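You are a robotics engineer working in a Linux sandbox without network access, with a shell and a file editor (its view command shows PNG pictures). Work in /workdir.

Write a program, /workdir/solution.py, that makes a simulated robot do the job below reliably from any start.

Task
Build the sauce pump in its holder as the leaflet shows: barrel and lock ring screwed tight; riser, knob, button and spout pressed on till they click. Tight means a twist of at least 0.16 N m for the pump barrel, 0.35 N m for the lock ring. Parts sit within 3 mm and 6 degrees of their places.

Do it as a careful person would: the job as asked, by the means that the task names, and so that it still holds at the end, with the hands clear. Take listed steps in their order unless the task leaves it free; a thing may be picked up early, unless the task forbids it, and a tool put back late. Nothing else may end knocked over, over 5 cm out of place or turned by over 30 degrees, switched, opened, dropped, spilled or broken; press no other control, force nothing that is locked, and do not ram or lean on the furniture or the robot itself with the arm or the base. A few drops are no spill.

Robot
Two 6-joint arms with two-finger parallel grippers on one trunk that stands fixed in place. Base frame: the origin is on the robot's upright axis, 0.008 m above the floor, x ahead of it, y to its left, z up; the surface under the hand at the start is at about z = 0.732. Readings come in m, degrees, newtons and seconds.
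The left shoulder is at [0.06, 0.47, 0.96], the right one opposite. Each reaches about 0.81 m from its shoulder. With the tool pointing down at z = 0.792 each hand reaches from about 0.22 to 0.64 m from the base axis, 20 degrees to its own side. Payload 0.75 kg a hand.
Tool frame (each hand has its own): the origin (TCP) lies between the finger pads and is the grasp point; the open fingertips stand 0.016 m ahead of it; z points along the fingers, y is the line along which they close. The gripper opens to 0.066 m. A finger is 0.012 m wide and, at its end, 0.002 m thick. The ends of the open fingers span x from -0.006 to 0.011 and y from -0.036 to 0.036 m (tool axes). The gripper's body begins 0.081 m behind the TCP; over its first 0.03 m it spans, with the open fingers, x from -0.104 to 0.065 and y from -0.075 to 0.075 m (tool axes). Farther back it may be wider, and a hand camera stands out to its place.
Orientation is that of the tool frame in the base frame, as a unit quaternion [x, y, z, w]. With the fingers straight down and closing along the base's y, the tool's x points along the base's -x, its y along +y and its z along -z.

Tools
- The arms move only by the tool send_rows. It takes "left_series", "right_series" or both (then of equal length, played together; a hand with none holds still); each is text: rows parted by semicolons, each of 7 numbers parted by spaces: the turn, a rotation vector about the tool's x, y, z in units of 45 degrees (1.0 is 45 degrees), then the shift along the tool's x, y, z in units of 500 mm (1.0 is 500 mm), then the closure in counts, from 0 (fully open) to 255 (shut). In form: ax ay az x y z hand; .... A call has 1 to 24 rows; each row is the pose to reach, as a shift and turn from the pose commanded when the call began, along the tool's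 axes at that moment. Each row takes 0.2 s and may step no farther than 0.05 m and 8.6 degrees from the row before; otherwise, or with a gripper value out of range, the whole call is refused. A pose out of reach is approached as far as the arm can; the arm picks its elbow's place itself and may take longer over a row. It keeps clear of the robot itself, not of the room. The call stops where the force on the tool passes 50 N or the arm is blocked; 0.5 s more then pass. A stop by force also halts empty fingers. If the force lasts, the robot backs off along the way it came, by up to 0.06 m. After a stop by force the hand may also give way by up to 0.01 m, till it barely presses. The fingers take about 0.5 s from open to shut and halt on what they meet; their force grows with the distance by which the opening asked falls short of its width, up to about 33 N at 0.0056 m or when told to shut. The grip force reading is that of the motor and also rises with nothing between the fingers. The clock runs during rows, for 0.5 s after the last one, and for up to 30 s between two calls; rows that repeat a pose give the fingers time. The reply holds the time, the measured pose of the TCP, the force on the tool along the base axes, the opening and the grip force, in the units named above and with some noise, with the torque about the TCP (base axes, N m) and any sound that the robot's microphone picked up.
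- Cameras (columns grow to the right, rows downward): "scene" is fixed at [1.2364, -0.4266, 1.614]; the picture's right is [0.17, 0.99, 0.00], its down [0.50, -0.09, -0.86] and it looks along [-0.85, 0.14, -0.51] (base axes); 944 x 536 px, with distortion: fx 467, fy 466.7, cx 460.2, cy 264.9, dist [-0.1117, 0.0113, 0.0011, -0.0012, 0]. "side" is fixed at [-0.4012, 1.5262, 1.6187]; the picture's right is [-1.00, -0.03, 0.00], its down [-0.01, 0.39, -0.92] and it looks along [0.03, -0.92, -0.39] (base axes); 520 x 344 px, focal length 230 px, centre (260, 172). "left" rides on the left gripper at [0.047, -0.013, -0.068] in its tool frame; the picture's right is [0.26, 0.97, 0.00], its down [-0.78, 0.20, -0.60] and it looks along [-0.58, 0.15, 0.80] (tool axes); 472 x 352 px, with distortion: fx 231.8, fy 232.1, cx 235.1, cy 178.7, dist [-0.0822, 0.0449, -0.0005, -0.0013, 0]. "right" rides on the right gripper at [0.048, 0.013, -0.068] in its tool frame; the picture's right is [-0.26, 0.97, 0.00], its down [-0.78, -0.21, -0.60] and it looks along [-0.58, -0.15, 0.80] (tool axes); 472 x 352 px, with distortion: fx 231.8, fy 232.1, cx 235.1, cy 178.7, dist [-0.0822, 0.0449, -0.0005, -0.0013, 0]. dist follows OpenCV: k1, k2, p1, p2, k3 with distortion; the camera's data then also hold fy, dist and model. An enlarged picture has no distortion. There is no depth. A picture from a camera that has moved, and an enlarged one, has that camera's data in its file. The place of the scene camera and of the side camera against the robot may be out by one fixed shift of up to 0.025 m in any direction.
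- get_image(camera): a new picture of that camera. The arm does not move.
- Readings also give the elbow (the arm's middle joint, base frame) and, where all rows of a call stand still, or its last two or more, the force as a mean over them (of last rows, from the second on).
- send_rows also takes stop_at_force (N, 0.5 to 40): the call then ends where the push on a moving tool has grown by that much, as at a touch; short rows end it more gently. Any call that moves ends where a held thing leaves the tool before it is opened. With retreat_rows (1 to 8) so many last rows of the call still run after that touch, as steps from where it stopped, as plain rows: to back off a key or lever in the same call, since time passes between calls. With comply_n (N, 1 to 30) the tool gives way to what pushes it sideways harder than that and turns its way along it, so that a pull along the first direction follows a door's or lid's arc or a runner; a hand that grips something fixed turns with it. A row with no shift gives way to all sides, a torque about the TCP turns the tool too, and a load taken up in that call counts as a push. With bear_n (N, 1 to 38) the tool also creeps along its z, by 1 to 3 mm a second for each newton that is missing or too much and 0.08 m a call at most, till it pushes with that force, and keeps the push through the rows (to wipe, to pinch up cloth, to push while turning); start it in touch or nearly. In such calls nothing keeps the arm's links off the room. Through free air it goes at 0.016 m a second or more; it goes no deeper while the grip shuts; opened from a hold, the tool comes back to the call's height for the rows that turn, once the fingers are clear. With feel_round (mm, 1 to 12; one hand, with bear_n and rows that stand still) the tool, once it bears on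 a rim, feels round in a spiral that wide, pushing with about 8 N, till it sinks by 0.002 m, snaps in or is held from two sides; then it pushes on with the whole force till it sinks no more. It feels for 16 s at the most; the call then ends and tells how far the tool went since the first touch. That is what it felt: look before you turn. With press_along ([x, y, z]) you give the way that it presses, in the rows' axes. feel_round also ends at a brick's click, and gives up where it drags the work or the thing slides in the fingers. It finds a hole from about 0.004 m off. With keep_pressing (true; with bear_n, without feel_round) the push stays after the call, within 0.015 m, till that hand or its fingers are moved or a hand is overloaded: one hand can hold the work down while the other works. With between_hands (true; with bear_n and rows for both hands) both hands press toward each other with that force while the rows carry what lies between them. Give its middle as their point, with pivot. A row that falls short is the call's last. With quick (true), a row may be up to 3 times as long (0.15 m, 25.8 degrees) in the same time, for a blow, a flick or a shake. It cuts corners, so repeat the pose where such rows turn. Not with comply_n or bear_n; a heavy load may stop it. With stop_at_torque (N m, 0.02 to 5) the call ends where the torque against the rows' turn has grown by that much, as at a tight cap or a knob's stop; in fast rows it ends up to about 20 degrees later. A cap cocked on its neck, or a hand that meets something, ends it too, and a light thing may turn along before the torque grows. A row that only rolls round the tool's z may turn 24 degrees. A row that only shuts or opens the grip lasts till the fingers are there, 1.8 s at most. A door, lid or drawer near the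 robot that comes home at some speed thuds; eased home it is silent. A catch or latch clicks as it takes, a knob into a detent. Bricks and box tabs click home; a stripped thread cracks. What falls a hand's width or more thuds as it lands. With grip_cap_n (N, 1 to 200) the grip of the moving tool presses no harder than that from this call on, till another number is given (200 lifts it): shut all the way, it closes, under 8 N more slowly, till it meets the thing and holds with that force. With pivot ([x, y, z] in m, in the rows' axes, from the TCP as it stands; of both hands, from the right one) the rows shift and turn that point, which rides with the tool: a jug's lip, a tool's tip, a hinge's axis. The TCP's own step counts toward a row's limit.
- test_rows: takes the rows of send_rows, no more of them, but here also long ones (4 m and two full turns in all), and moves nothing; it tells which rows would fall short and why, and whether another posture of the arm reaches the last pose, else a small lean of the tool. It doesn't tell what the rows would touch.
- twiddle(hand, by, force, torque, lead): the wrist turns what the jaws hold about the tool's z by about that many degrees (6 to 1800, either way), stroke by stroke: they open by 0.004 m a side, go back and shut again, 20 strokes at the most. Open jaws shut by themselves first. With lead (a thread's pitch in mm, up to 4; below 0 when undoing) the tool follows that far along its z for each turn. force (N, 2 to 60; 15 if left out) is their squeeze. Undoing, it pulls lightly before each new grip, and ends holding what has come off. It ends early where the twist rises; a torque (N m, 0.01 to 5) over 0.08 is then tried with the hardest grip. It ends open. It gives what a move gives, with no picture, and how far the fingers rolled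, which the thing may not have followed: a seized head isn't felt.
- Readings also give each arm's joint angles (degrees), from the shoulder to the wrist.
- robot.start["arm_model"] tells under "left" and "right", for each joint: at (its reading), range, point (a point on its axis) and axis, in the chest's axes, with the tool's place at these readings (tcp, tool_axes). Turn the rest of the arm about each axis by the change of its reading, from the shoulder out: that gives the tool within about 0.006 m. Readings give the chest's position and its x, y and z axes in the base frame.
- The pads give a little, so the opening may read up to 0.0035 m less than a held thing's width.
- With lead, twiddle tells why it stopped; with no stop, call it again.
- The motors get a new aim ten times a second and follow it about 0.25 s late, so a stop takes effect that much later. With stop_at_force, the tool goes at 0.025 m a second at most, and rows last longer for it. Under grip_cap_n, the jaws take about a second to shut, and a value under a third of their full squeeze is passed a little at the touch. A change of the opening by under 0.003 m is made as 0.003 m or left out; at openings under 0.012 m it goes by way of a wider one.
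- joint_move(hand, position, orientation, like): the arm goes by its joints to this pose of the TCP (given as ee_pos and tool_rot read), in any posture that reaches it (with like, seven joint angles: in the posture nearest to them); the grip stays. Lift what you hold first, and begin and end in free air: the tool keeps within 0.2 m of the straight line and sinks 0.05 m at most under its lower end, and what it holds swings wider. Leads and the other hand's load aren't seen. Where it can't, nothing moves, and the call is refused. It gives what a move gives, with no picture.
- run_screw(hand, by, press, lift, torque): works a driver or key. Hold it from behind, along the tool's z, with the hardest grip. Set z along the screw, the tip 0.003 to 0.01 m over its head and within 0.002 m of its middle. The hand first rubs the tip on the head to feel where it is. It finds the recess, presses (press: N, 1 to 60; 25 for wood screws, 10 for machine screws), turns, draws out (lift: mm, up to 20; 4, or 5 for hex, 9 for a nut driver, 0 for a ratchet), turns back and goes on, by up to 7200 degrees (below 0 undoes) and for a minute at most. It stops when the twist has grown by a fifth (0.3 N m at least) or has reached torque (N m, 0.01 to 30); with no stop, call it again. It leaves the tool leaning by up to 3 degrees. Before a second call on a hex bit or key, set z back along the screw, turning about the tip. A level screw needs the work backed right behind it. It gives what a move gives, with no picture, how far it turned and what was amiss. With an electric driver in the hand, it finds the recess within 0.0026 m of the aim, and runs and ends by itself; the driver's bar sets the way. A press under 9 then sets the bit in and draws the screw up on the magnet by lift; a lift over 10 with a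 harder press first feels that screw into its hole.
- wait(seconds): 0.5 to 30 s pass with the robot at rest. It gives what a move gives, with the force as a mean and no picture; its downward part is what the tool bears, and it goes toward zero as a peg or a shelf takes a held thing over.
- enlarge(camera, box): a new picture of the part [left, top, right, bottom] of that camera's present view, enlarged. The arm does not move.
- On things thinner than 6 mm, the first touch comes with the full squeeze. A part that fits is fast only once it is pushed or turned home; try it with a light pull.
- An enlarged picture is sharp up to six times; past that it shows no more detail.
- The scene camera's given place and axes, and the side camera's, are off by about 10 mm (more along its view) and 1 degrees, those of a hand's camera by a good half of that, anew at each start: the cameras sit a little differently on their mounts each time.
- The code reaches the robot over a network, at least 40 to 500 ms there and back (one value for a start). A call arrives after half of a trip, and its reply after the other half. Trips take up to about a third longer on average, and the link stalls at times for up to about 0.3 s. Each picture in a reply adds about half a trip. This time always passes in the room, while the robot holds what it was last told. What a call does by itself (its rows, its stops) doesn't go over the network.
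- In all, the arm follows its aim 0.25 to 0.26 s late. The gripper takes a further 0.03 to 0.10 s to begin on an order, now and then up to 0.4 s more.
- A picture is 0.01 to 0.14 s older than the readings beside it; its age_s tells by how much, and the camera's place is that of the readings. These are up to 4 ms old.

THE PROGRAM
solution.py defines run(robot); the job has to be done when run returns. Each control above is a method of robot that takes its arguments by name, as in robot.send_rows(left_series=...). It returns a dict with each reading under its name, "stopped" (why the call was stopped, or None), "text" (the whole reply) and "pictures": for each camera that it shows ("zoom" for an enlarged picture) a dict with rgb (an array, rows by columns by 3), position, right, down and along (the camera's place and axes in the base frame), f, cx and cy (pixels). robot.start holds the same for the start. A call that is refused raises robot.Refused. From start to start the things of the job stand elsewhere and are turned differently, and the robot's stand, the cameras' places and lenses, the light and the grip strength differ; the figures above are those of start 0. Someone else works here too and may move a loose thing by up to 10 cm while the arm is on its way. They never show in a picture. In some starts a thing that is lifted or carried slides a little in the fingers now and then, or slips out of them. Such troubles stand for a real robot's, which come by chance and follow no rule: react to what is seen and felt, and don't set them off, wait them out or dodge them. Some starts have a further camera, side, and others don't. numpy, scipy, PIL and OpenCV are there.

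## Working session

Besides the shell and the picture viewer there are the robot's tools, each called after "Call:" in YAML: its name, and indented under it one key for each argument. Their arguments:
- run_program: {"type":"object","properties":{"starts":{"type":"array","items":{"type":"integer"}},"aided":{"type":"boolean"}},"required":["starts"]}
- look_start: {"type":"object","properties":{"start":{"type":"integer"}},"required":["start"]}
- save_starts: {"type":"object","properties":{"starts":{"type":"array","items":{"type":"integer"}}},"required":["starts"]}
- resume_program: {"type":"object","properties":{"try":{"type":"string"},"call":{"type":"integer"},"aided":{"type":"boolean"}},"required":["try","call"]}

Start 0 reads:
time_s: 0.0
left_ee_pos: [0.3628, 0.2084, 0.9954]
left_tool_rot: [0.0, 1.0, 0.004, -0.004]
left_ft_force: [-0.2, 0.2, 0.0]
left_moment: [-0.01, 0.0, -0.02]
left_finger_gap: 0.066
left_grip_force: 0.0
left_joint angles: [40.9, 9.2, 0.0, 90.6, -0.1, 80.8, 40.8]
left_elbow: [0.1409, 0.3999, 1.2471]
right_ee_pos: [0.2803, -0.0755, 1.0574]
right_tool_rot: [0.0, 1.0, -0.007, -0.003]
right_ft_force: [-0.1, -0.1, -0.1]
right_moment: [0.0, 0.03, -0.02]
right_finger_gap: 0.066
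right_grip_force: 0.1
right_joint angles: [60.8, 19.7, 0.0, 63.7, 0.0, 97.5, 60.8]
right_elbow: [0.1369, -0.333, 1.222]
chest position: [0.0001, -0.0, 0.96]
chest axes: [[1.0, 0.0, 0.0], [0.0, 1.0, 0.0], [0.0, 0.0, 1.0]]
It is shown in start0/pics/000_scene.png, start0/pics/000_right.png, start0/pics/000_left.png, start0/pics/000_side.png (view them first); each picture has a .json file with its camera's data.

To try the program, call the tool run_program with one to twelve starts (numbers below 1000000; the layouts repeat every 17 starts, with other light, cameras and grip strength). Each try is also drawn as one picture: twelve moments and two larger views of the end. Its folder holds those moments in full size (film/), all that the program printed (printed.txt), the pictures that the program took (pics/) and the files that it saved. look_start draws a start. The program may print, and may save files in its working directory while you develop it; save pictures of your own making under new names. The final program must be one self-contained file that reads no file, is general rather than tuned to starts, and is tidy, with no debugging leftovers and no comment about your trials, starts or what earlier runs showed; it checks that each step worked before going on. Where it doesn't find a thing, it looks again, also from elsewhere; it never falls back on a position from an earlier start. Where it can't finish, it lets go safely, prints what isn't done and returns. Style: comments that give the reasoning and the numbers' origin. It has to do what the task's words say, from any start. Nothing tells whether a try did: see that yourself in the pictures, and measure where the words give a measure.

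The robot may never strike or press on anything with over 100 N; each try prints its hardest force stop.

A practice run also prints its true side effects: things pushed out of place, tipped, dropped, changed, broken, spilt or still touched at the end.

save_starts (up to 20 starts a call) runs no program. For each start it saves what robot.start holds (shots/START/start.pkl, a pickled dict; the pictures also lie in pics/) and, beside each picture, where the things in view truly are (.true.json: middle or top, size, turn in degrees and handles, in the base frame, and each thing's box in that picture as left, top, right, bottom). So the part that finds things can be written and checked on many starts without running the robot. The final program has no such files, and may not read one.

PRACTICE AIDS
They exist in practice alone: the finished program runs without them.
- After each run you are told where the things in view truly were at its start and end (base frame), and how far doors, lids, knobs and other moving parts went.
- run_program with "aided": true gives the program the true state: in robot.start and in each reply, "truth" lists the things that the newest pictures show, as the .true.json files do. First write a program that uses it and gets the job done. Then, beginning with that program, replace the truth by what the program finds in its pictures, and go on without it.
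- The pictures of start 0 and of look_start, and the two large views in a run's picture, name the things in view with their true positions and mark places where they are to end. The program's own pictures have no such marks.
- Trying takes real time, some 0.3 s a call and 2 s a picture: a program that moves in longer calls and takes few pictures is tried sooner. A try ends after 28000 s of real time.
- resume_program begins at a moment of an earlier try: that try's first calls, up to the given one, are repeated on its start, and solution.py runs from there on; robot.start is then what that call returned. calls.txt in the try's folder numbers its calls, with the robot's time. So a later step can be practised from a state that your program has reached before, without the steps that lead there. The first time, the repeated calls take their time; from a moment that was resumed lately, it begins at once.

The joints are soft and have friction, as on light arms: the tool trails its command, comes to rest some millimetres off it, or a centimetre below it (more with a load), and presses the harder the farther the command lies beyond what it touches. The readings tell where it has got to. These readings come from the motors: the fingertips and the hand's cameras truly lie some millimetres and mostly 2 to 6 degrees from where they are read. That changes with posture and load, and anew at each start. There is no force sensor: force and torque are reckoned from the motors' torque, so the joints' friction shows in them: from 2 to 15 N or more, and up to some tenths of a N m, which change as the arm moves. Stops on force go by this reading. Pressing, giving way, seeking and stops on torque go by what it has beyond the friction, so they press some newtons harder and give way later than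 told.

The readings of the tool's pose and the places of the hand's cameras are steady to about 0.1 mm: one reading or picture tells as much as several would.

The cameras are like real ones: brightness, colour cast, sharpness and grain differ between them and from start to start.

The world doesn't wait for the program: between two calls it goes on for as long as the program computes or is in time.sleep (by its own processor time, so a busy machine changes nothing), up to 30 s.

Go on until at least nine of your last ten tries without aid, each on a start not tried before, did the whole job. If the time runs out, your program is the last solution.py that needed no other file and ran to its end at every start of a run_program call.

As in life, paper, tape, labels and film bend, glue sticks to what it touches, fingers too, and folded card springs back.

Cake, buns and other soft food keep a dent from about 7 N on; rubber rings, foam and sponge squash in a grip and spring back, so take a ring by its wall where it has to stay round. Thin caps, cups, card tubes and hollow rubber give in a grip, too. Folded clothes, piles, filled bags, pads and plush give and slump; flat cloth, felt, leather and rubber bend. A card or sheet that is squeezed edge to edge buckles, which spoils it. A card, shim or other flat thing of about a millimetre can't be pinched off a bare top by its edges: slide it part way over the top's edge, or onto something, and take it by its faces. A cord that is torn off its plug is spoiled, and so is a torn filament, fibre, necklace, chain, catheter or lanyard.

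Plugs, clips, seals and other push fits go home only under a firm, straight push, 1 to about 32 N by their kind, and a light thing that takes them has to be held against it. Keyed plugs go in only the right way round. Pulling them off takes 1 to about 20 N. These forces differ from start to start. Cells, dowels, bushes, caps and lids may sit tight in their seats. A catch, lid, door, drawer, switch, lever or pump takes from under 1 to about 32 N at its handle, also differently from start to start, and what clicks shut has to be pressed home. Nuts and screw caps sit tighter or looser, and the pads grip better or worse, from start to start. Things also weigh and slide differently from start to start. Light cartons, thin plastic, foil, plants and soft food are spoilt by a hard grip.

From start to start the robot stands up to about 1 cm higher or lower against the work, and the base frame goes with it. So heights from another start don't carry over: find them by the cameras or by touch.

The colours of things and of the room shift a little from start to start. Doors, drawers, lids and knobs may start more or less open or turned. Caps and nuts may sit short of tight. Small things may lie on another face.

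```bash
cd /workdir; ls -laR . | head -100; nproc; free -g; python3 -V; pip list 2>/dev/null | head -60
```

```text
.:
total 16
drwxr-xr-x  4 agent agent 4096 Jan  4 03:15 .
drwxr-xr-x 22 root  root  4096 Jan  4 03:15 ..
drwxr-xr-x  2 agent agent 4096 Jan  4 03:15 pics
drwxr-xr-x  3 agent agent 4096 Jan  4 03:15 start0

./pics:
total 8
drwxr-xr-x 2 agent agent 4096 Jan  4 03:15 .
drwxr-xr-x 4 agent agent 4096 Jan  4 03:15 ..

./start0:
total 12
drwxr-xr-x 3 agent agent 4096 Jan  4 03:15 .
drwxr-xr-x 4 agent agent 4096 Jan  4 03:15 ..
drwxr-xr-x 2 agent agent 4096 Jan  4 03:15 pics

./start0/pics:
total 1536
drwxr-xr-x 2 agent agent   4096 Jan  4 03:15 .
drwxr-xr-x 3 agent agent   4096 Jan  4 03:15 ..
-rw-r--r-- 1 agent agent    278 Jan  1  1970 000_left.json
-rw-r--r-- 1 agent agent 217931 Jan  1  1970 000_left.png
-rw-r--r-- 1 agent agent    280 Jan  1  1970 000_right.json
-rw-r--r-- 1 agent agent 236460 Jan  1  1970 000_right.png
-rw-r--r-- 1 agent agent    273 Jan  1  1970 000_scene.json
-rw-r--r-- 1 agent agent 813919 Jan  1  1970 000_scene.png
-rw-r--r-- 1 agent agent    198 Jan  1  1970 000_side.json
-rw-r--r-- 1 agent agent 273601 Jan  1  1970 000_side.png
2
               total        used        free      shared  buff/cache   available
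Mem:               3           0           3           0           0           3
Swap:              0           0           0
Python 3.13.15
```

View /workdir/start0/pics/000_scene.png

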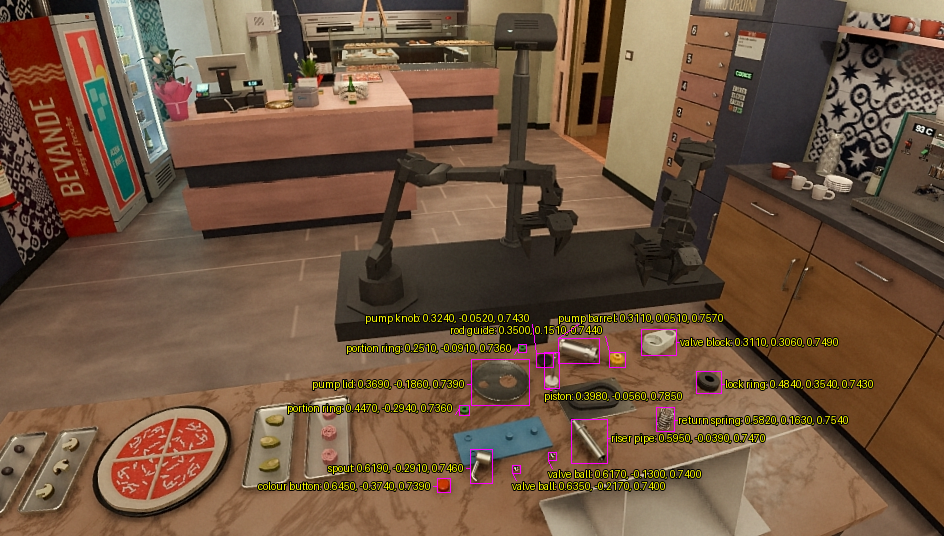

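View /workdir/start0/pics/000_right.png

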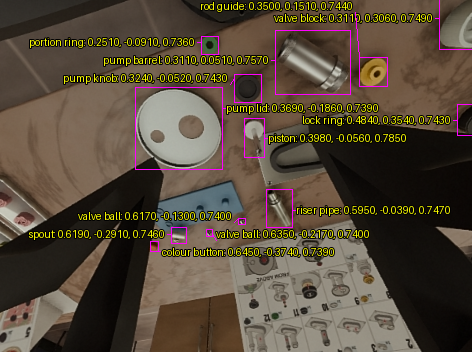

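View /workdir/start0/pics/000_left.png

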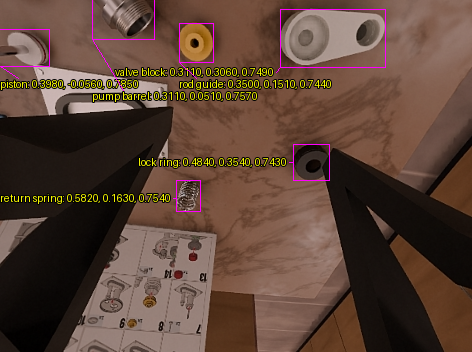

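View /workdir/start0/pics/000_side.png

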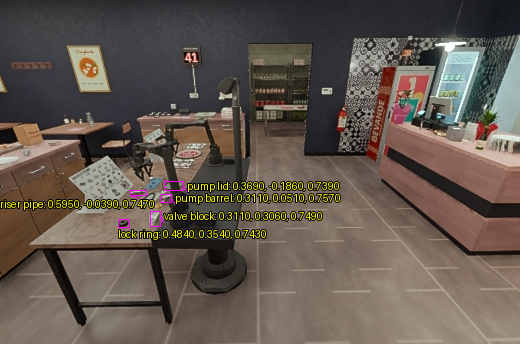

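Call:
save_starts:
  starts: [0,1,2,3,4,5,6,7,8,9,10,11,12,13,14,15,16]

```text
shots/0: start.pkl, pics/000_scene.true.json, pics/000_right.true.json, pics/000_left.true.json, pics/000_side.true.json
shots/1: start.pkl, pics/000_scene.true.json, pics/000_right.true.json, pics/000_left.true.json, pics/000_side.true.json
shots/2: start.pkl, pics/000_scene.true.json, pics/000_right.true.json, pics/000_left.true.json, pics/000_side.true.json
shots/3: start.pkl, pics/000_scene.true.json, pics/000_right.true.json, pics/000_left.true.json, pics/000_side.true.json
shots/4: start.pkl, pics/000_scene.true.json, pics/000_right.true.json, pics/000_left.true.json, pics/000_side.true.json
shots/5: start.pkl, pics/000_scene.true.json, pics/000_right.true.json, pics/000_left.true.json, pics/000_side.true.json
shots/6: start.pkl, pics/000_scene.true.json, pics/000_right.true.json, pics/000_left.true.json, pics/000_side.true.json
shots/7: start.pkl, pics/000_scene.true.json, pics/000_right.true.json, pics/000_left.true.json, pics/000_side.true.json
shots/8: start.pkl, pics/000_scene.true.json, pics/000_right.true.json, pics/000_left.true.json, pics/000_side.true.json
shots/9: start.pkl, pics/000_scene.true.json, pics/000_right.true.json, pics/000_left.true.json, pics/000_side.true.json
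shots/10: start.pkl, pics/000_scene.true.json, pics/000_right.true.json, pics/000_left.true.json, pics/000_side.true.json
shots/11: start.pkl, pics/000_scene.true.json, pics/000_right.true.json, pics/000_left.true.json, pics/000_side.true.json
shots/12: start.pkl, pics/000_scene.true.json, pics/000_right.true.json, pics/000_left.true.json, pics/000_side.true.json
shots/13: start.pkl, pics/000_scene.true.json, pics/000_right.true.json, pics/000_left.true.json, pics/000_side.true.json
shots/14: start.pkl, pics/000_scene.true.json, pics/000_right.true.json, pics/000_left.true.json, pics/000_side.true.json
shots/15: start.pkl, pics/000_scene.true.json, pics/000_right.true.json, pics/000_left.true.json, pics/000_side.true.json
shots/16: start.pkl, pics/000_scene.true.json, pics/000_right.true.json, pics/000_left.true.json, pics/000_side.true.json
```

```bash
cd /workdir; cat start0/pics/*.json; python3 -c "
import numpy, scipy, cv2, PIL; print(numpy.__version__, scipy.__version__, cv2.__version__, PIL.__version__)"; python3 -c "help('modules')" 2>/dev/null | tail -80; which gcc g++ cc clang
```

```text
{"position": [0.3154, 0.1943, 1.0635], "right": [-0.2557, 0.9666, 0.0115], "down": [0.7811, 0.1996, 0.5916], "along": [0.5696, 0.1603, -0.8061], "f": 231.8, "cx": 235.1, "cy": 178.7, "fy": 232.1, "dist": [-0.0822, 0.0449, -0.0005, -0.0013, 0], "model": "radial", "age_s": 0.035}{"position": [0.2332, -0.0623, 1.1255], "right": [0.2557, 0.9667, -0.0139], "down": [0.7806, -0.1978, 0.593], "along": [0.5705, -0.1625, -0.8051], "f": 231.8, "cx": 235.1, "cy": 178.7, "fy": 232.1, "dist": [-0.0822, 0.0449, -0.0005, -0.0013, 0], "model": "radial", "age_s": 0.049}{"position": [1.2364, -0.4266, 1.614], "right": [0.168, 0.9858, 0.0], "down": [0.4993, -0.0851, -0.8623], "along": [-0.85, 0.1449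, -0.5065], "f": 467.0, "cx": 460.2, "cy": 264.9, "fy": 466.7, "dist": [-0.1117, 0.0113, 0.0011, -0.0012, 0], "model": "radial", "age_s": 0.069}{"position": [-0.4012, 1.5262, 1.6187], "right": [-0.9995, -0.0331, 0.0], "down": [-0.0129, 0.388, -0.9216], "along": [0.0305, -0.921, -0.3883], "f": 229.5, "cx": 260.0, "cy": 172.0, "age_s": 0.115}2.3.5 1.16.1 4.12.0 12.3.0
__future__          _string             fileinput           resource
__hello__           _strptime           fnmatch             rlcompleter
__phello__          _struct             fractions           robot_link
_abc                _suggestions        fsspec              runpy
_aix_support        _symtable           ftplib              sched
_android_support    _sysconfig          functools           scipy
_apple_support      _sysconfigdata__linux_x86_64-linux-gnu gc                  secrets
_ast                _testbuffer         genericpath         select
_asyncio            _testcapi           getopt              selectors
_bisect             _testclinic         getpass             shelve
_blake2             _testclinic_limited gettext             shlex
_bz2                _testexternalinspection glfw                shutil
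_codecs             _testimportmultiple glob                signal
_codecs_cn          _testinternalcapi   graphlib            site
_codecs_hk          _testlimitedcapi    grp                 smtplib
_codecs_iso2022     _testmultiphase     gzip                socket
_codecs_jp          _testsinglephase    hashlib             socketserver
_codecs_kr          _thread             heapq               sqlite3
_codecs_tw          _threading_local    hmac                sre_compile
_collections        _tokenize           html                sre_constants
_collections_abc    _tracemalloc        http                sre_parse
_colorize           _typing             idlelib             ssl
_compat_pickle      _uuid               imaplib             stat
_compression        _warnings           importlib           statistics
_contextvars        _weakref            importlib_resources string
_csv                _weakrefset         inspect             stringprep
_ctypes             _xxtestfuzz         io                  struct
_ctypes_test        _zoneinfo           ipaddress           subprocess
_curses             abc                 itertools           symtable
_curses_panel       absl                json                sys
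_datetime           antigravity         keyword             sysconfig
_dbm                argparse            linecache           syslog
_decimal            array               locale              tabnanny
_elementtree        ast                 logging             tarfile
_functools          asyncio             lzma                tempfile
_gdbm               atexit              mailbox             termios
_hashlib            base64              marshal             test
_heapq              bdb                 math                textwrap
_imp                binascii            mimetypes           this
_interpchannels     bisect              mmap                threading
_interpqueues       builtins            modulefinder        time
_interpreters       bz2                 mujoco              timeit
_io                 cProfile            multiprocessing     tkinter
_ios_support        calendar            netrc               token
_json               cmath               ntpath              tokenize
_locale             cmd                 nturl2path          tomllib
_lsprof             code                numbers             trace
_lzma               codecs              numpy               traceback
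_markupbase         codeop              opcode              tracemalloc
_md5                collections         operator            tty
_multibytecodec     colorsys            optparse            turtle
_multiprocessing    compileall          os                  turtledemo
_opcode             concurrent          pathlib             types
_opcode_metadata    configparser        pdb                 typing
_operator           contextlib          pickle              typing_extensions
_osx_support        contextvars         pickletools         unicodedata
_pickle             copy                pkgutil             unittest
_posixshmem         copyreg             platform            urllib
_posixsubprocess    csv                 plistlib            uuid
_py_abc             ctypes              poplib              venv
_pydatetime         curses              posix               warnings
_pydecimal          cv2                 posixpath           wave
_pyio               dataclasses         pprint              weakref
_pylong             datetime            profile             webbrowser
_pyrepl             dbm                 pstats              wsgiref
_queue              decimal             pty                 xml
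_random             difflib             pwd                 xmlrpc
_sha1               dis                 py_compile          xxlimited
_sha2               doctest             pyclbr              xxlimited_35
_sha3               email               pydoc               xxsubtype
_signal             encodings           pydoc_data          zipapp
_sitebuiltins       ensurepip           pyexpat             zipfile
_socket             enum                queue               zipimport
_sqlite3            errno               quopri              zipp
_sre                etils               random              zlib
_ssl                faulthandler        re                  zoneinfo

Enter any module name to get more help.  Or, type "modules spam" to search
for modules whose name or summary contain the string "spam".
which: no gcc in (/usr/local/sbin:/usr/local/bin:/usr/sbin:/usr/bin:/sbin:/bin)
which: no g++ in (/usr/local/sbin:/usr/local/bin:/usr/sbin:/usr/bin:/sbin:/bin)
which: no cc in (/usr/local/sbin:/usr/local/bin:/usr/sbin:/usr/bin:/sbin:/bin)
which: no clang in (/usr/local/sbin:/usr/local/bin:/usr/sbin:/usr/bin:/sbin:/bin)
```

```bash
cd /workdir; ls shots/0 shots/0/pics; cat shots/0/pics/000_scene.true.json; echo; python3 -c "
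import pickle
s=pickle.load(open('shots/0/start.pkl','rb'))
for k,v in s.items():
    if k=='pictures':
        for c,p in v.items(): print(c,{kk:(vv if kk!='rgb' else vv.shape) for kk,vv in p.items()})
    else: print(k,repr(v))
"
```

```text
shots/0:
pics
start.pkl

shots/0/pics:
000_left.json
000_left.png
000_left.true.json
000_right.json
000_right.png
000_right.true.json
000_scene.json
000_scene.png
000_scene.true.json
000_side.json
000_side.png
000_side.true.json
{"time_s": 0.0, "things": [{"name": "valve block", "centre": [0.311, 0.306, 0.749], "size": [0.112, 0.056, 0.034], "yaw": 107.0, "tilt": 0, "foot_top_z": [0.732, 0.766], "box": [641, 329, 676, 355]}, {"name": "valve ball", "centre": [0.617, -0.13, 0.74], "size": [0.016, 0.016, 0.016], "yaw": 30.0, "tilt": 0, "foot_top_z": [0.732, 0.748], "box": [548, 452, 556, 460]}, {"name": "valve ball", "centre": [0.635, -0.217, 0.74], "size": [0.016, 0.016, 0.016], "yaw": -135.0, "tilt": 0, "foot_top_z": [0.732, 0.748], "box": [512, 465, 520, 473]}, {"name": "return spring", "centre": [0.582, 0.163, 0.754], "size": [0.034, 0.034, 0.045], "yaw": 159.0, "tilt": 0, "foot_top_z": [0.732, 0.777], "box": [656, 407, 674, 431]}, {"name": "piston", "centre": [0.398, -0.056, 0.785], "size": [0.035, 0.035, 0.106], "yaw": -65.0, "tilt": 0, "foot_top_z": [0.732, 0.838], "box": [544, 352, 559, 388]}, {"name": "rod guide", "centre": [0.35, 0.151, 0.744], "size": [0.042, 0.042, 0.024], "yaw": 177.0, "tilt": 0, "foot_top_z": [0.732, 0.756], "box": [609, 352, 625, 367]}, {"name": "pump lid", "centre": [0.369, -0.186, 0.739], "size": [0.15, 0.15, 0.014], "yaw": -90.0, "tilt": 0, "foot_top_z": [0.732, 0.746], "box": [471, 359, 529, 405]}, {"name": "portion ring", "centre": [0.251, -0.091, 0.736], "size": [0.024, 0.024, 0.009], "yaw": 17.0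, "tilt": 0, "foot_top_z": [0.732, 0.741], "box": [518, 344, 526, 352]}, {"name": "portion ring", "centre": [0.447, -0.294, 0.736], "size": [0.024, 0.024, 0.009], "yaw": -92.0, "tilt": 0, "foot_top_z": [0.732, 0.741], "box": [459, 405, 469, 415]}, {"name": "pump barrel", "centre": [0.311, 0.051, 0.757], "size": [0.054, 0.054, 0.101], "yaw": -131.0, "tilt": 86, "foot_top_z": [0.726, 0.788], "box": [558, 338, 599, 363]}, {"name": "riser pipe", "centre": [0.595, -0.039, 0.747], "size": [0.032, 0.032, 0.109], "yaw": 12.0, "tilt": 87, "foot_top_z": [0.728, 0.765], "box": [571, 419, 607, 463]}, {"name": "lock ring", "centre": [0.484, 0.354, 0.743], "size": [0.057, 0.057, 0.022], "yaw": -135.0, "tilt": 0, "foot_top_z": [0.732, 0.754], "box": [696, 371, 721, 393]}, {"name": "pump knob", "centre": [0.324, -0.052, 0.743], "size": [0.042, 0.042, 0.023], "yaw": -128.0, "tilt": 0, "foot_top_z": [0.732, 0.755], "box": [536, 353, 553, 367]}, {"name": "colour button", "centre": [0.645, -0.374, 0.739], "size": [0.026, 0.026, 0.015], "yaw": 115.0, "tilt": 0, "foot_top_z": [0.732, 0.747], "box": [437, 478, 450, 492]}, {"name": "spout", "centre": [0.619, -0.291, 0.746], "size": [0.069, 0.027, 0.034], "yaw": -27.0, "tilt": 90, "foot_top_z": [0.722, 0.77], "box": [470, 449, 492, 483]}]}
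stopped None
text 'time_s: 0.0\nleft_ee_pos: [0.3628, 0.2084, 0.9954]\nleft_tool_rot: [0.0, 1.0, 0.004, -0.004]\nleft_ft_force: [-0.2, 0.2, 0.0]\nleft_moment: [-0.01, 0.0, -0.02]\nleft_finger_gap: 0.066\nleft_grip_force: 0.0\nleft_joint angles: [40.9, 9.2, 0.0, 90.6, -0.1, 80.8, 40.8]\nleft_elbow: [0.1409, 0.3999, 1.2471]\nright_ee_pos: [0.2803, -0.0755, 1.0574]\nright_tool_rot: [0.0, 1.0, -0.007, -0.003]\nright_ft_force: [-0.1, -0.1, -0.1]\nright_moment: [0.0, 0.03, -0.02]\nright_finger_gap: 0.066\nright_grip_force: 0.1\nright_joint angles: [60.8, 19.7, 0.0, 63.7, 0.0, 97.5, 60.8]\nright_elbow: [0.1369, -0.333, 1.222]\nchest position: [0.0001, -0.0, 0.96]\nchest axes: [[1.0, 0.0, 0.0], [0.0, 1.0, 0.0], [0.0, 0.0, 1.0]]'
time_s 0.0
left_ee_pos [0.3628, 0.2084, 0.9954]
left_tool_rot [0.0, 1.0, 0.004, -0.004]
left_ft_force [-0.2, 0.2, 0.0]
left_moment [-0.01, 0.0, -0.02]
left_finger_gap 0.066
left_grip_force 0.0
left_joint angles [40.9, 9.2, 0.0, 90.6, -0.1, 80.8, 40.8]
left_elbow [0.1409, 0.3999, 1.2471]
right_ee_pos [0.2803, -0.0755, 1.0574]
right_tool_rot [0.0, 1.0, -0.007, -0.003]
right_ft_force [-0.1, -0.1, -0.1]
right_moment [0.0, 0.03, -0.02]
right_finger_gap 0.066
right_grip_force 0.1
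right_joint angles [60.8, 19.7, 0.0, 63.7, 0.0, 97.5, 60.8]
right_elbow [0.1369, -0.333, 1.222]
chest position [0.0001, -0.0, 0.96]
chest axes [[1.0, 0.0, 0.0], [0.0, 1.0, 0.0], [0.0, 0.0, 1.0]]
scene {'position': array([ 1.2364, -0.4266,  1.614 ]), 'right': array([0.168 , 0.9858, 0.    ]), 'down': array([ 0.4993, -0.0851, -0.8623]), 'along': array([-0.85  ,  0.1449, -0.5065]), 'f': 467.0, 'cx': 460.2, 'cy': 264.9, 'fy': 466.7, 'dist': array([-0.1117,  0.0113,  0.0011, -0.0012,  0.    ]), 'model': 'radial', 'age_s': 0.069, 'rgb': (536, 944, 3)}
right {'position': array([ 0.2332, -0.0623,  1.1255]), 'right': array([ 0.2557,  0.9667, -0.0139]), 'down': array([ 0.7806, -0.1978,  0.593 ]), 'along': array([ 0.5705, -0.1625, -0.8051]), 'f': 231.8, 'cx': 235.1, 'cy': 178.7, 'fy': 232.1, 'dist': array([-0.0822,  0.0449, -0.0005, -0.0013,  0.    ]), 'model': 'radial', 'age_s': 0.049, 'rgb': (352, 472, 3)}
left {'position': array([0.3154, 0.1943, 1.0635]), 'right': array([-0.2557,  0.9666,  0.0115]), 'down': array([0.7811, 0.1996, 0.5916]), 'along': array([ 0.5696,  0.1603, -0.8061]), 'f': 231.8, 'cx': 235.1, 'cy': 178.7, 'fy': 232.1, 'dist': array([-0.0822,  0.0449, -0.0005, -0.0013,  0.    ]), 'model': 'radial', 'age_s': 0.035, 'rgb': (352, 472, 3)}
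side {'position': array([-0.4012,  1.5262,  1.6187]), 'right': array([-0.9995, -0.0331,  0.    ]), 'down': array([-0.0129,  0.388 , -0.9216]), 'along': array([ 0.0305, -0.921 , -0.3883]), 'f': 229.5, 'cx': 260.0, 'cy': 172.0, 'age_s': 0.115, 'rgb': (344, 520, 3)}
arm_model {'left': {'at': [40.86, 9.24, 0.0, 90.63, -0.06, 80.82, 40.78], 'range': [[-175.0, 175.0], [-104.0, 70.0], [0.0, 0.0], [2.0, 178.0], [-175.0, 175.0], [-105.0, 126.0], [-175.0, 175.0]], 'point': [[0.06, 0.47, -0.0481], [0.06, 0.47, 0.0], [0.06, 0.47, 0.0], [0.1409, 0.4, 0.2865], [0.2899, 0.2711, 0.2523], [0.3644, 0.2067, 0.2351], [0.3635, 0.2076, 0.1304]], 'axis': [[0.0, 0.0, -1.0], [0.6542, 0.7563, 0.0], [0.0, 0.0, 0.0], [0.6542, 0.7563, 0.0], [-0.7451, 0.6446, 0.1713], [0.6544, 0.7562, 0.001], [0.0084, -0.0087, 0.9999]], 'slides': [False, False, False, False, False, False, False], 'tcp': [0.3628, 0.2084, 0.0354], 'tool_axes': [[-1.0, 0.0007, 0.0076], [0.0008, 1.0, 0.0087], [-0.0076, 0.0087, -0.9999]]}, 'right': {'at': [60.83, 19.66, 0.0, 63.74, 0.0, 97.48, 60.8], 'range': [[-175.0, 175.0], [-104.0, 70.0], [0.0, 0.0], [2.0, 178.0], [-175.0, 175.0], [-105.0, 126.0], [-175.0, 175.0]], 'point': [[0.06, -0.47, -0.048], [0.06, -0.47, 0.0], [0.06, -0.47, 0.0], [0.1365, -0.3329, 0.2625], [0.2334, -0.1594, 0.2855], [0.2818, -0.0727, 0.297], [0.281, -0.0741, 0.1922]], 'axis': [[0.0, 0.0, 1.0], [-0.8731, 0.4875, 0.0], [0.0, 0.0, 0.0], [-0.8731, 0.4875, 0.0], [0.4842, 0.8673, 0.115], [-0.8731, 0.4875, -0.0001], [-0.0074, -0.0134, -0.9999]], 'slides': [False, False, False, False, False, False, False], 'tcp': [0.2804, -0.0754, 0.0972], 'tool_axes': [[-1.0, 0.0004, 0.0066], [0.0003, 0.9999, -0.0134], [-0.0066, -0.0134, -0.9999]]}}
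```

```bash
cd /workdir; mkdir -p tmp; python3 -c "
import pickle, numpy as np, cv2
ims=[]
for i in range(17):
    s=pickle.load(open(f'shots/{i}/start.pkl','rb'))
    p=s['pictures']['scene']
    print(i, list(s['pictures']), p['rgb'].shape, p['position'], p['f'], s['left_ee_pos'], s['right_ee_pos'], s['chest position'])
    ims.append(cv2.resize(p['rgb'],(630,358)))
ims.append(ims[0]*0)
g=np.vstack([np.hstack(ims[r*3:r*3+3]) for r in range(6)])
cv2.imwrite('tmp/all_scene_a.png',g[:358*3,:,::-1]);cv2.imwrite('tmp/all_scene_b.png',g[358*3:,:,::-1])
"
python3 -c "
import json
for i in range(17):
    t=json.load(open(f'/workdir/shots/{i}/pics/000_scene.true.json'))['things']
    print('--',i)
    for x in t: print('  ',x['name'],x['centre'],x['size'],x['yaw'],x['tilt'],x['foot_top_z'], {k:v for k,v in x.items() if k not in ('name','centre','size','yaw','tilt','foot_top_z','box')} or '')
" | head -120
```

```text
0 ['scene', 'right', 'left', 'side'] (536, 944, 3) [ 1.2364 -0.4266  1.614 ] 467.0 [0.3628, 0.2084, 0.9954] [0.2803, -0.0755, 1.0574] [0.0001, -0.0, 0.96]
1 ['scene', 'right', 'left', 'side'] (536, 944, 3) [ 1.4037 -1.5583  1.5604] 551.1 [0.3775, 0.1799, 1.003] [0.3689, -0.1968, 0.9925] [-0.0002, 0.0001, 0.96]
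2 ['scene', 'right', 'left', 'side'] (536, 944, 3) [ 0.8875 -1.1321  2.2474] 436.3 [0.3932, 0.3231, 0.9789] [0.3513, -0.0436, 1.0123] [-0.0001, -0.0, 0.9602]
3 ['scene', 'right', 'left', 'side'] (536, 944, 3) [-0.4197  1.6576  1.6956] 451.2 [0.3676, 0.3228, 1.0243] [0.2902, -0.0043, 1.0381] [0.0, 0.0001, 0.9599]
4 ['scene', 'right', 'left', 'side'] (536, 944, 3) [ 1.2521 -0.1787  1.5003] 472.3 [0.343, 0.0883, 1.0156] [0.4197, -0.2337, 0.9968] [0.0001, 0.0002, 0.96]
5 ['scene', 'right', 'left', 'side'] (536, 944, 3) [-0.1717  1.6209  1.5152] 455.4 [0.4712, 0.3306, 0.9808] [0.2804, -0.075, 1.0625] [-0.0001, -0.0, 0.96]
6 ['scene', 'right', 'left', 'side'] (536, 944, 3) [-0.4491 -2.9707  1.9708] 444.5 [0.3241, 0.1446, 1.0252] [0.3218, -0.1482, 1.054] [-0.0, 0.0, 0.9601]
7 ['scene', 'right', 'left', 'side'] (536, 944, 3) [0.9835 0.412  1.852 ] 365.9 [0.4567, 0.3494, 1.0345] [0.3474, -0.068, 1.0231] [-0.0, 0.0002, 0.9599]
8 ['scene', 'right', 'left', 'side'] (536, 944, 3) [-1.4247  1.4247  1.9699] 444.2 [0.3291, 0.132, 1.0486] [0.3766, -0.1812, 0.9919] [-0.0002, 0.0, 0.9602]
9 ['scene', 'right', 'left', 'side'] (536, 944, 3) [ 1.1439 -0.211   1.7722] 419.6 [0.2787, 0.0803, 1.062] [0.3619, -0.2091, 0.9781] [0.0001, -0.0, 0.96]
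10 ['scene', 'right', 'left', 'side'] (536, 944, 3) [-0.8551 -2.9147  2.3038] 449.4 [0.2904, 0.0126, 1.0773] [0.4089, -0.3275, 1.0224] [0.0001, -0.0001, 0.9601]
11 ['scene', 'right', 'left', 'side'] (536, 944, 3) [-0.0493  1.3276  1.4934] 462.4 [0.3447, 0.0814, 1.0057] [0.355, -0.2973, 1.0049] [-0.0001, -0.0, 0.9599]
12 ['scene', 'right', 'left', 'side'] (536, 944, 3) [ 1.1146 -1.0717  1.9131] 447.1 [0.3365, 0.1103, 0.9803] [0.3261, -0.1391, 1.0186] [-0.0, 0.0, 0.9599]
13 ['scene', 'right', 'left', 'side'] (536, 944, 3) [-0.5518  1.4946  2.2168] 443.1 [0.3339, 0.1189, 1.039] [0.3873, -0.1573, 0.9777] [0.0001, 0.0, 0.9599]
14 ['scene', 'right', 'left', 'side'] (536, 944, 3) [-1.4486  1.5202  2.1938] 462.5 [0.4194, 0.2654, 1.0351] [0.343, -0.0878, 1.0135] [0.0001, -0.0, 0.9597]
15 ['scene', 'right', 'left', 'side'] (536, 944, 3) [-0.2935  1.5853  1.5514] 441.2 [0.3265, 0.1376, 1.0095] [0.3088, -0.1744, 1.0638] [-0.0001, 0.0001, 0.9599]
16 ['scene', 'right', 'left', 'side'] (536, 944, 3) [ 1.0061 -0.8104  2.237 ] 413.7 [0.3854, 0.1626, 0.9871] [0.3287, -0.132, 1.0308] [0.0001, 0.0001, 0.9598]
-- 0
   valve block [0.311, 0.306, 0.749] [0.112, 0.056, 0.034] 107.0 0 [0.732, 0.766] 
   valve ball [0.617, -0.13, 0.74] [0.016, 0.016, 0.016] 30.0 0 [0.732, 0.748] 
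   valve ball [0.635, -0.217, 0.74] [0.016, 0.016, 0.016] -135.0 0 [0.732, 0.748] 
   return spring [0.582, 0.163, 0.754] [0.034, 0.034, 0.045] 159.0 0 [0.732, 0.777] 
   piston [0.398, -0.056, 0.785] [0.035, 0.035, 0.106] -65.0 0 [0.732, 0.838] 
   rod guide [0.35, 0.151, 0.744] [0.042, 0.042, 0.024] 177.0 0 [0.732, 0.756] 
   pump lid [0.369, -0.186, 0.739] [0.15, 0.15, 0.014] -90.0 0 [0.732, 0.746] 
   portion ring [0.251, -0.091, 0.736] [0.024, 0.024, 0.009] 17.0 0 [0.732, 0.741] 
   portion ring [0.447, -0.294, 0.736] [0.024, 0.024, 0.009] -92.0 0 [0.732, 0.741] 
   pump barrel [0.311, 0.051, 0.757] [0.054, 0.054, 0.101] -131.0 86 [0.726, 0.788] 
   riser pipe [0.595, -0.039, 0.747] [0.032, 0.032, 0.109] 12.0 87 [0.728, 0.765] 
   lock ring [0.484, 0.354, 0.743] [0.057, 0.057, 0.022] -135.0 0 [0.732, 0.754] 
   pump knob [0.324, -0.052, 0.743] [0.042, 0.042, 0.023] -128.0 0 [0.732, 0.755] 
   colour button [0.645, -0.374, 0.739] [0.026, 0.026, 0.015] 115.0 0 [0.732, 0.747] 
   spout [0.619, -0.291, 0.746] [0.069, 0.027, 0.034] -27.0 90 [0.722, 0.77] 
-- 1
   valve block [0.366, 0.321, 0.763] [0.112, 0.056, 0.034] -160.0 0 [0.746, 0.78] 
   valve ball [0.619, -0.507, 0.754] [0.016, 0.016, 0.016] -11.0 0 [0.746, 0.762] 
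   valve ball [0.473, -0.421, 0.754] [0.016, 0.016, 0.016] -49.0 0 [0.746, 0.762] 
   return spring [0.385, 0.104, 0.769] [0.034, 0.034, 0.045] 63.0 0 [0.746, 0.791] 
   piston [0.313, 0.121, 0.799] [0.035, 0.035, 0.106] -115.0 0 [0.746, 0.852] 
   rod guide [0.346, 0.023, 0.758] [0.042, 0.042, 0.024] 40.0 0 [0.746, 0.77] 
   pump lid [0.401, -0.259, 0.753] [0.15, 0.15, 0.014] -97.0 0 [0.746, 0.76] 
   portion ring [0.316, -0.367, 0.751] [0.024, 0.024, 0.009] 12.0 0 [0.746, 0.755] 
   portion ring [0.353, -0.038, 0.751] [0.024, 0.024, 0.009] -12.0 0 [0.746, 0.755] 
   pump barrel [0.523, 0.17, 0.771] [0.054, 0.054, 0.101] 8.0 86 [0.741, 0.802] 
   riser pipe [0.67, -0.304, 0.761] [0.032, 0.032, 0.109] -95.0 87 [0.742, 0.78] 
   lock ring [0.39, 0.218, 0.757] [0.057, 0.057, 0.022] 177.0 0 [0.746, 0.768] 
   pump knob [0.625, -0.451, 0.758] [0.042, 0.042, 0.023] -88.0 0 [0.746, 0.769] 
   colour button [0.276, -0.202, 0.754] [0.026, 0.026, 0.015] -137.0 0 [0.746, 0.761] 
   spout [0.548, 0.008, 0.764] [0.069, 0.027, 0.034] -179.0 90 [0.744, 0.783] 
   drying board [0.551, -0.291, 0.757] [0.21, 0.09, 0.022] -92.0 0 [0.746, 0.768] 
-- 2
   valve block [0.342, 0.457, 0.759] [0.112, 0.056, 0.034] 86.0 0 [0.742, 0.776] 
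   valve ball [0.342, -0.36, 0.75] [0.016, 0.016, 0.016] -137.0 0 [0.742, 0.758] 
   valve ball [0.553, 0.07, 0.75] [0.016, 0.016, 0.016] -60.0 0 [0.742, 0.758] 
   return spring [0.595, 0.205, 0.764] [0.034, 0.034, 0.045] -46.0 0 [0.742, 0.787] 
   piston [0.454, 0.339, 0.795] [0.035, 0.035, 0.106] 13.0 0 [0.742, 0.848] 
   rod guide [0.312, 0.204, 0.754] [0.042, 0.042, 0.024] -73.0 0 [0.742, 0.766] 
   pump lid [0.384, -0.109, 0.749] [0.15, 0.15, 0.014] 178.0 0 [0.742, 0.756] 
   portion ring [0.244, -0.194, 0.746] [0.024, 0.024, 0.009] -87.0 0 [0.742, 0.751] 
   portion ring [0.427, -0.216, 0.746] [0.024, 0.024, 0.009] 175.0 0 [0.742, 0.751] 
   pump barrel [0.333, 0.092, 0.767] [0.054, 0.054, 0.101] 69.0 86 [0.736, 0.797] 
   riser pipe [0.357, -0.293, 0.756] [0.032, 0.032, 0.109] -10.0 87 [0.738, 0.775] 
   lock ring [0.508, 0.261, 0.753] [0.057, 0.057, 0.022] -152.0 0 [0.742, 0.764] 
   pump knob [0.642, -0.217, 0.753] [0.042, 0.042, 0.023] 58.0 0 [0.742, 0.765] 
   colour button [0.634, -0.134, 0.749] [0.026, 0.026, 0.015] -15.0 0 [0.742, 0.757] 
   spout [0.505, -0.388, 0.751] [0.069, 0.027, 0.034] 1.0 90 [0.732, 0.771] 
   drying board [0.525, -0.159, 0.753] [0.21, 0.09, 0.022] -90.0 0 [0.742, 0.764] 
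-- 3
   valve block [0.417, 0.457, 0.757] [0.112, 0.056, 0.034] -66.0 0 [0.74, 0.774] 
   valve ball [0.335, -0.138, 0.748] [0.016, 0.016, 0.016] -179.0 0 [0.74, 0.756] 
   valve ball [0.479, -0.008, 0.748] [0.016, 0.016, 0.016] 97.0 0 [0.74, 0.756] 
   return spring [0.533, 0.414, 0.762] [0.034, 0.034, 0.045] -74.0 0 [0.74, 0.785] 
   piston [0.345, 0.382, 0.793] [0.035, 0.035, 0.106] -61.0 0 [0.74, 0.846] 
   rod guide [0.419, 0.627, 0.752] [0.042, 0.042, 0.024] -86.0 0 [0.74, 0.764] 
   pump lid [0.337, 0.089, 0.747] [0.15, 0.15, 0.014] 173.0 0 [0.74, 0.754] 
   portion ring [0.472, 0.043, 0.744] [0.024, 0.024, 0.009] -35.0 0 [0.74, 0.749] 
   portion ring [0.384, -0.042, 0.744] [0.024, 0.024, 0.009] -107.0 0 [0.74, 0.749] 
   pump barrel [0.399, 0.299, 0.765] [0.054, 0.054, 0.101] -176.0 86 [0.734, 0.796] 
   riser pipe [0.508, 0.299, 0.757] [0.032, 0.032, 0.109] 148.0 84 [0.732, 0.783] 
   lock ring [0.282, 0.263, 0.751] [0.057, 0.057, 0.022] -123.0 0 [0.74, 0.762] 
   pump knob [0.531, -0.29, 0.751] [0.042, 0.042, 0.023] 23.0 0 [0.74, 0.763] 
   colour button [0.432, -0.033, 0.747] [0.026, 0.026, 0.015] 128.0 0 [0.74, 0.755] 
   spout [0.644, 0.167, 0.75] [0.069, 0.027, 0.034] -101.0 90 [0.73, 0.769] 
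   drying board [0.573, -0.064, 0.751] [0.21, 0.09, 0.022] -83.0 0 [0.74, 0.762] 
-- 4
   valve block [0.329, -0.041, 0.75] [0.112, 0.056, 0.034] 70.0 0 [0.733, 0.767] 
   valve ball [0.454, -0.425, 0.741] [0.016, 0.016, 0.016] -127.0 0 [0.733, 0.749] 
   valve ball [0.3, -0.283, 0.741] [0.016, 0.016, 0.016] 42.0 0 [0.733, 0.749] 
   return spring [0.417, 0.382, 0.755] [0.034, 0.034, 0.045] 138.0 0 [0.733, 0.778] 
   piston [0.451, 0.147, 0.786] [0.035, 0.035, 0.106] 158.0 0 [0.733, 0.839] 
   rod guide [0.322, 0.085, 0.745] [0.042, 0.042, 0.024] -134.0 0 [0.733, 0.757] 
   pump lid [0.418, -0.209, 0.74] [0.15, 0.15, 0.014] -93.0 0 [0.733, 0.747] 
   portion ring [0.296, -0.212, 0.737] [0.024, 0.024, 0.009] 44.0 0 [0.733, 0.742] 
   portion ring [0.502, -0.382, 0.737] [0.024, 0.024, 0.009] -108.0 0 [0.733, 0.742] 
   pump barrel [0.597, -0.077, 0.758] [0.054, 0.054, 0.101] -1.0 86 [0.727, 0.789] 
   riser pipe [0.443, -0.05, 0.752] [0.032, 0.032, 0.109] -144.0 87 [0.729, 0.775] 
   lock ring [0.316, 0.223, 0.744] [0.057, 0.057, 0.022] -34.0 0 [0.733, 0.755] 
   pump knob [0.323, -0.397, 0.744] [0.042, 0.042, 0.023] -94.0 0 [0.733, 0.756] 
   colour button [0.682, -0.289, 0.74] [0.026, 0.026, 0.015] 57.0 0 [0.733, 0.748] 
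   spout [0.609, 0.112, 0.743] [0.069, 0.027, 0.034] -75.0 90 [0.723, 0.762] 
   drying board [0.575, -0.255, 0.744] [0.21, 0.09, 0.022] -87.0 0 [0.733, 0.755] 
-- 5
   valve block [0.586, 0.272, 0.759] [0.112, 0.056, 0.034] -100.0 0 [0.742, 0.776] 
   valve ball [0.524, 0.05, 0.755] [0.016, 0.016, 0.016] 45.0 0 [0.747, 0.763] 
   valve ball [0.558, -0.12, 0.758] [0.016, 0.016, 0.016] 167.0 0 [0.75, 0.766] 
   return spring [0.347, 0.145, 0.764] [0.034, 0.034, 0.045] 123.0 0 [0.742, 0.787] 
   piston [0.623, 0.168, 0.795] [0.035, 0.035, 0.106] 170.0 0 [0.742, 0.848] 
   rod guide [0.3, 0.222, 0.754] [0.042, 0.042, 0.024] -91.0 0 [0.742, 0.766] 
   pump lid [0.371, -0.107, 0.749] [0.15, 0.15, 0.014] -71.0 0 [0.742, 0.756] 
   portion ring [0.38, -0.285, 0.746] [0.024, 0.024, 0.009] 13.0 0 [0.742, 0.751] 
   portion ring [0.479, -0.255, 0.746] [0.024, 0.024, 0.009] -152.0 0 [0.742, 0.751] 
   pump barrel [0.309, 0.323, 0.767] [0.054, 0.054, 0.101] 146.0 86 [0.736, 0.797] 
   riser pipe [0.601, -0.047, 0.762] [0.032, 0.032, 0.109] 33.0 81 [0.738, 0.786] 
   lock ring [0.453, 0.463, 0.753] [0.057, 0.057, 0.022] 114.0 0 [0.742, 0.764] 
   pump knob [0.473, -0.408, 0.753] [0.042, 0.042, 0.023] -5.0 0 [0.742, 0.765] 
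   colour button [0.599, -0.317, 0.749] [0.026, 0.026, 0.015] -90.0 0 [0.742, 0.757] 
   spout [0.569, 0.141, 0.757] [0.069, 0.027, 0.034] 104.0 180 [0.74, 0.774] 
   pump leaflet [0.798, 0.167, 0.874] [0.42, 0.193, 0.265] -88.0 0 [0.742, 1.007] 
-- 6
   valve block [0.326, 0.12, 0.756] [0.112, 0.056, 0.034] 147.0 0 [0.739, 0.773] 
   valve ball [0.689, -0.179, 0.747] [0.016, 0.016, 0.016] -163.0 0 [0.739, 0.755] 
   return spring [0.52, 0.294, 0.762] [0.034, 0.034, 0.045] 164.0 0 [0.739, 0.784] 
   piston [0.385, 0.232, 0.792] [0.035, 0.035, 0.106] 126.0 0 [0.739, 0.845] 
   rod guide [0.651, 0.087, 0.751] [0.042, 0.042, 0.024] 29.0 0 [0.739, 0.763] 
   pump lid [0.443, -0.222, 0.746] [0.15, 0.15, 0.014] 96.0 0 [0.739, 0.753] 
   portion ring [0.385, -0.397, 0.744] [0.024, 0.024, 0.009] -5.0 0 [0.739, 0.748] 
   portion ring [0.334, -0.266, 0.744] [0.024, 0.024, 0.009] -50.0 0 [0.739, 0.748] 
   pump barrel [0.295, 0.345, 0.764] [0.054, 0.054, 0.101] 70.0 86 [0.734, 0.795] 
   riser pipe [0.348, -0.076, 0.754] [0.032, 0.032, 0.109] -60.0 87 [0.735, 0.773] 
   lock ring [0.46, 0.149, 0.75] [0.057, 0.057, 0.022] -100.0 0 [0.739, 0.761] 
   pump knob [0.771, -0.411, 0.751] [0.042, 0.042, 0.023] 149.0 0 [0.739, 0.762] 
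   colour button [0.32, -0.319, 0.747] [0.026, 0.026, 0.015] 124.0 0 [0.739, 0.754] 
   spout [0.603, -0.116, 0.749] [0.069, 0.027, 0.034] 120.0 90 [0.73, 0.768] 
   drying board [0.589, -0.3, 0.75] [0.21, 0.09, 0.022] -84.0 0 [0.739, 0.761] 
-- 7
   valve block [0.348, 0.148, 0.751] [0.112, 0.056, 0.034] -64.0 0 [0.734, 0.768] 
   valve ball [0.369, -0.04, 0.742] [0.016, 0.016, 0.016] -123.0 0 [0.734, 0.75] Exception ignored on flushing sys.stdout:
BrokenPipeError: [Errno 32] Broken pipe
```

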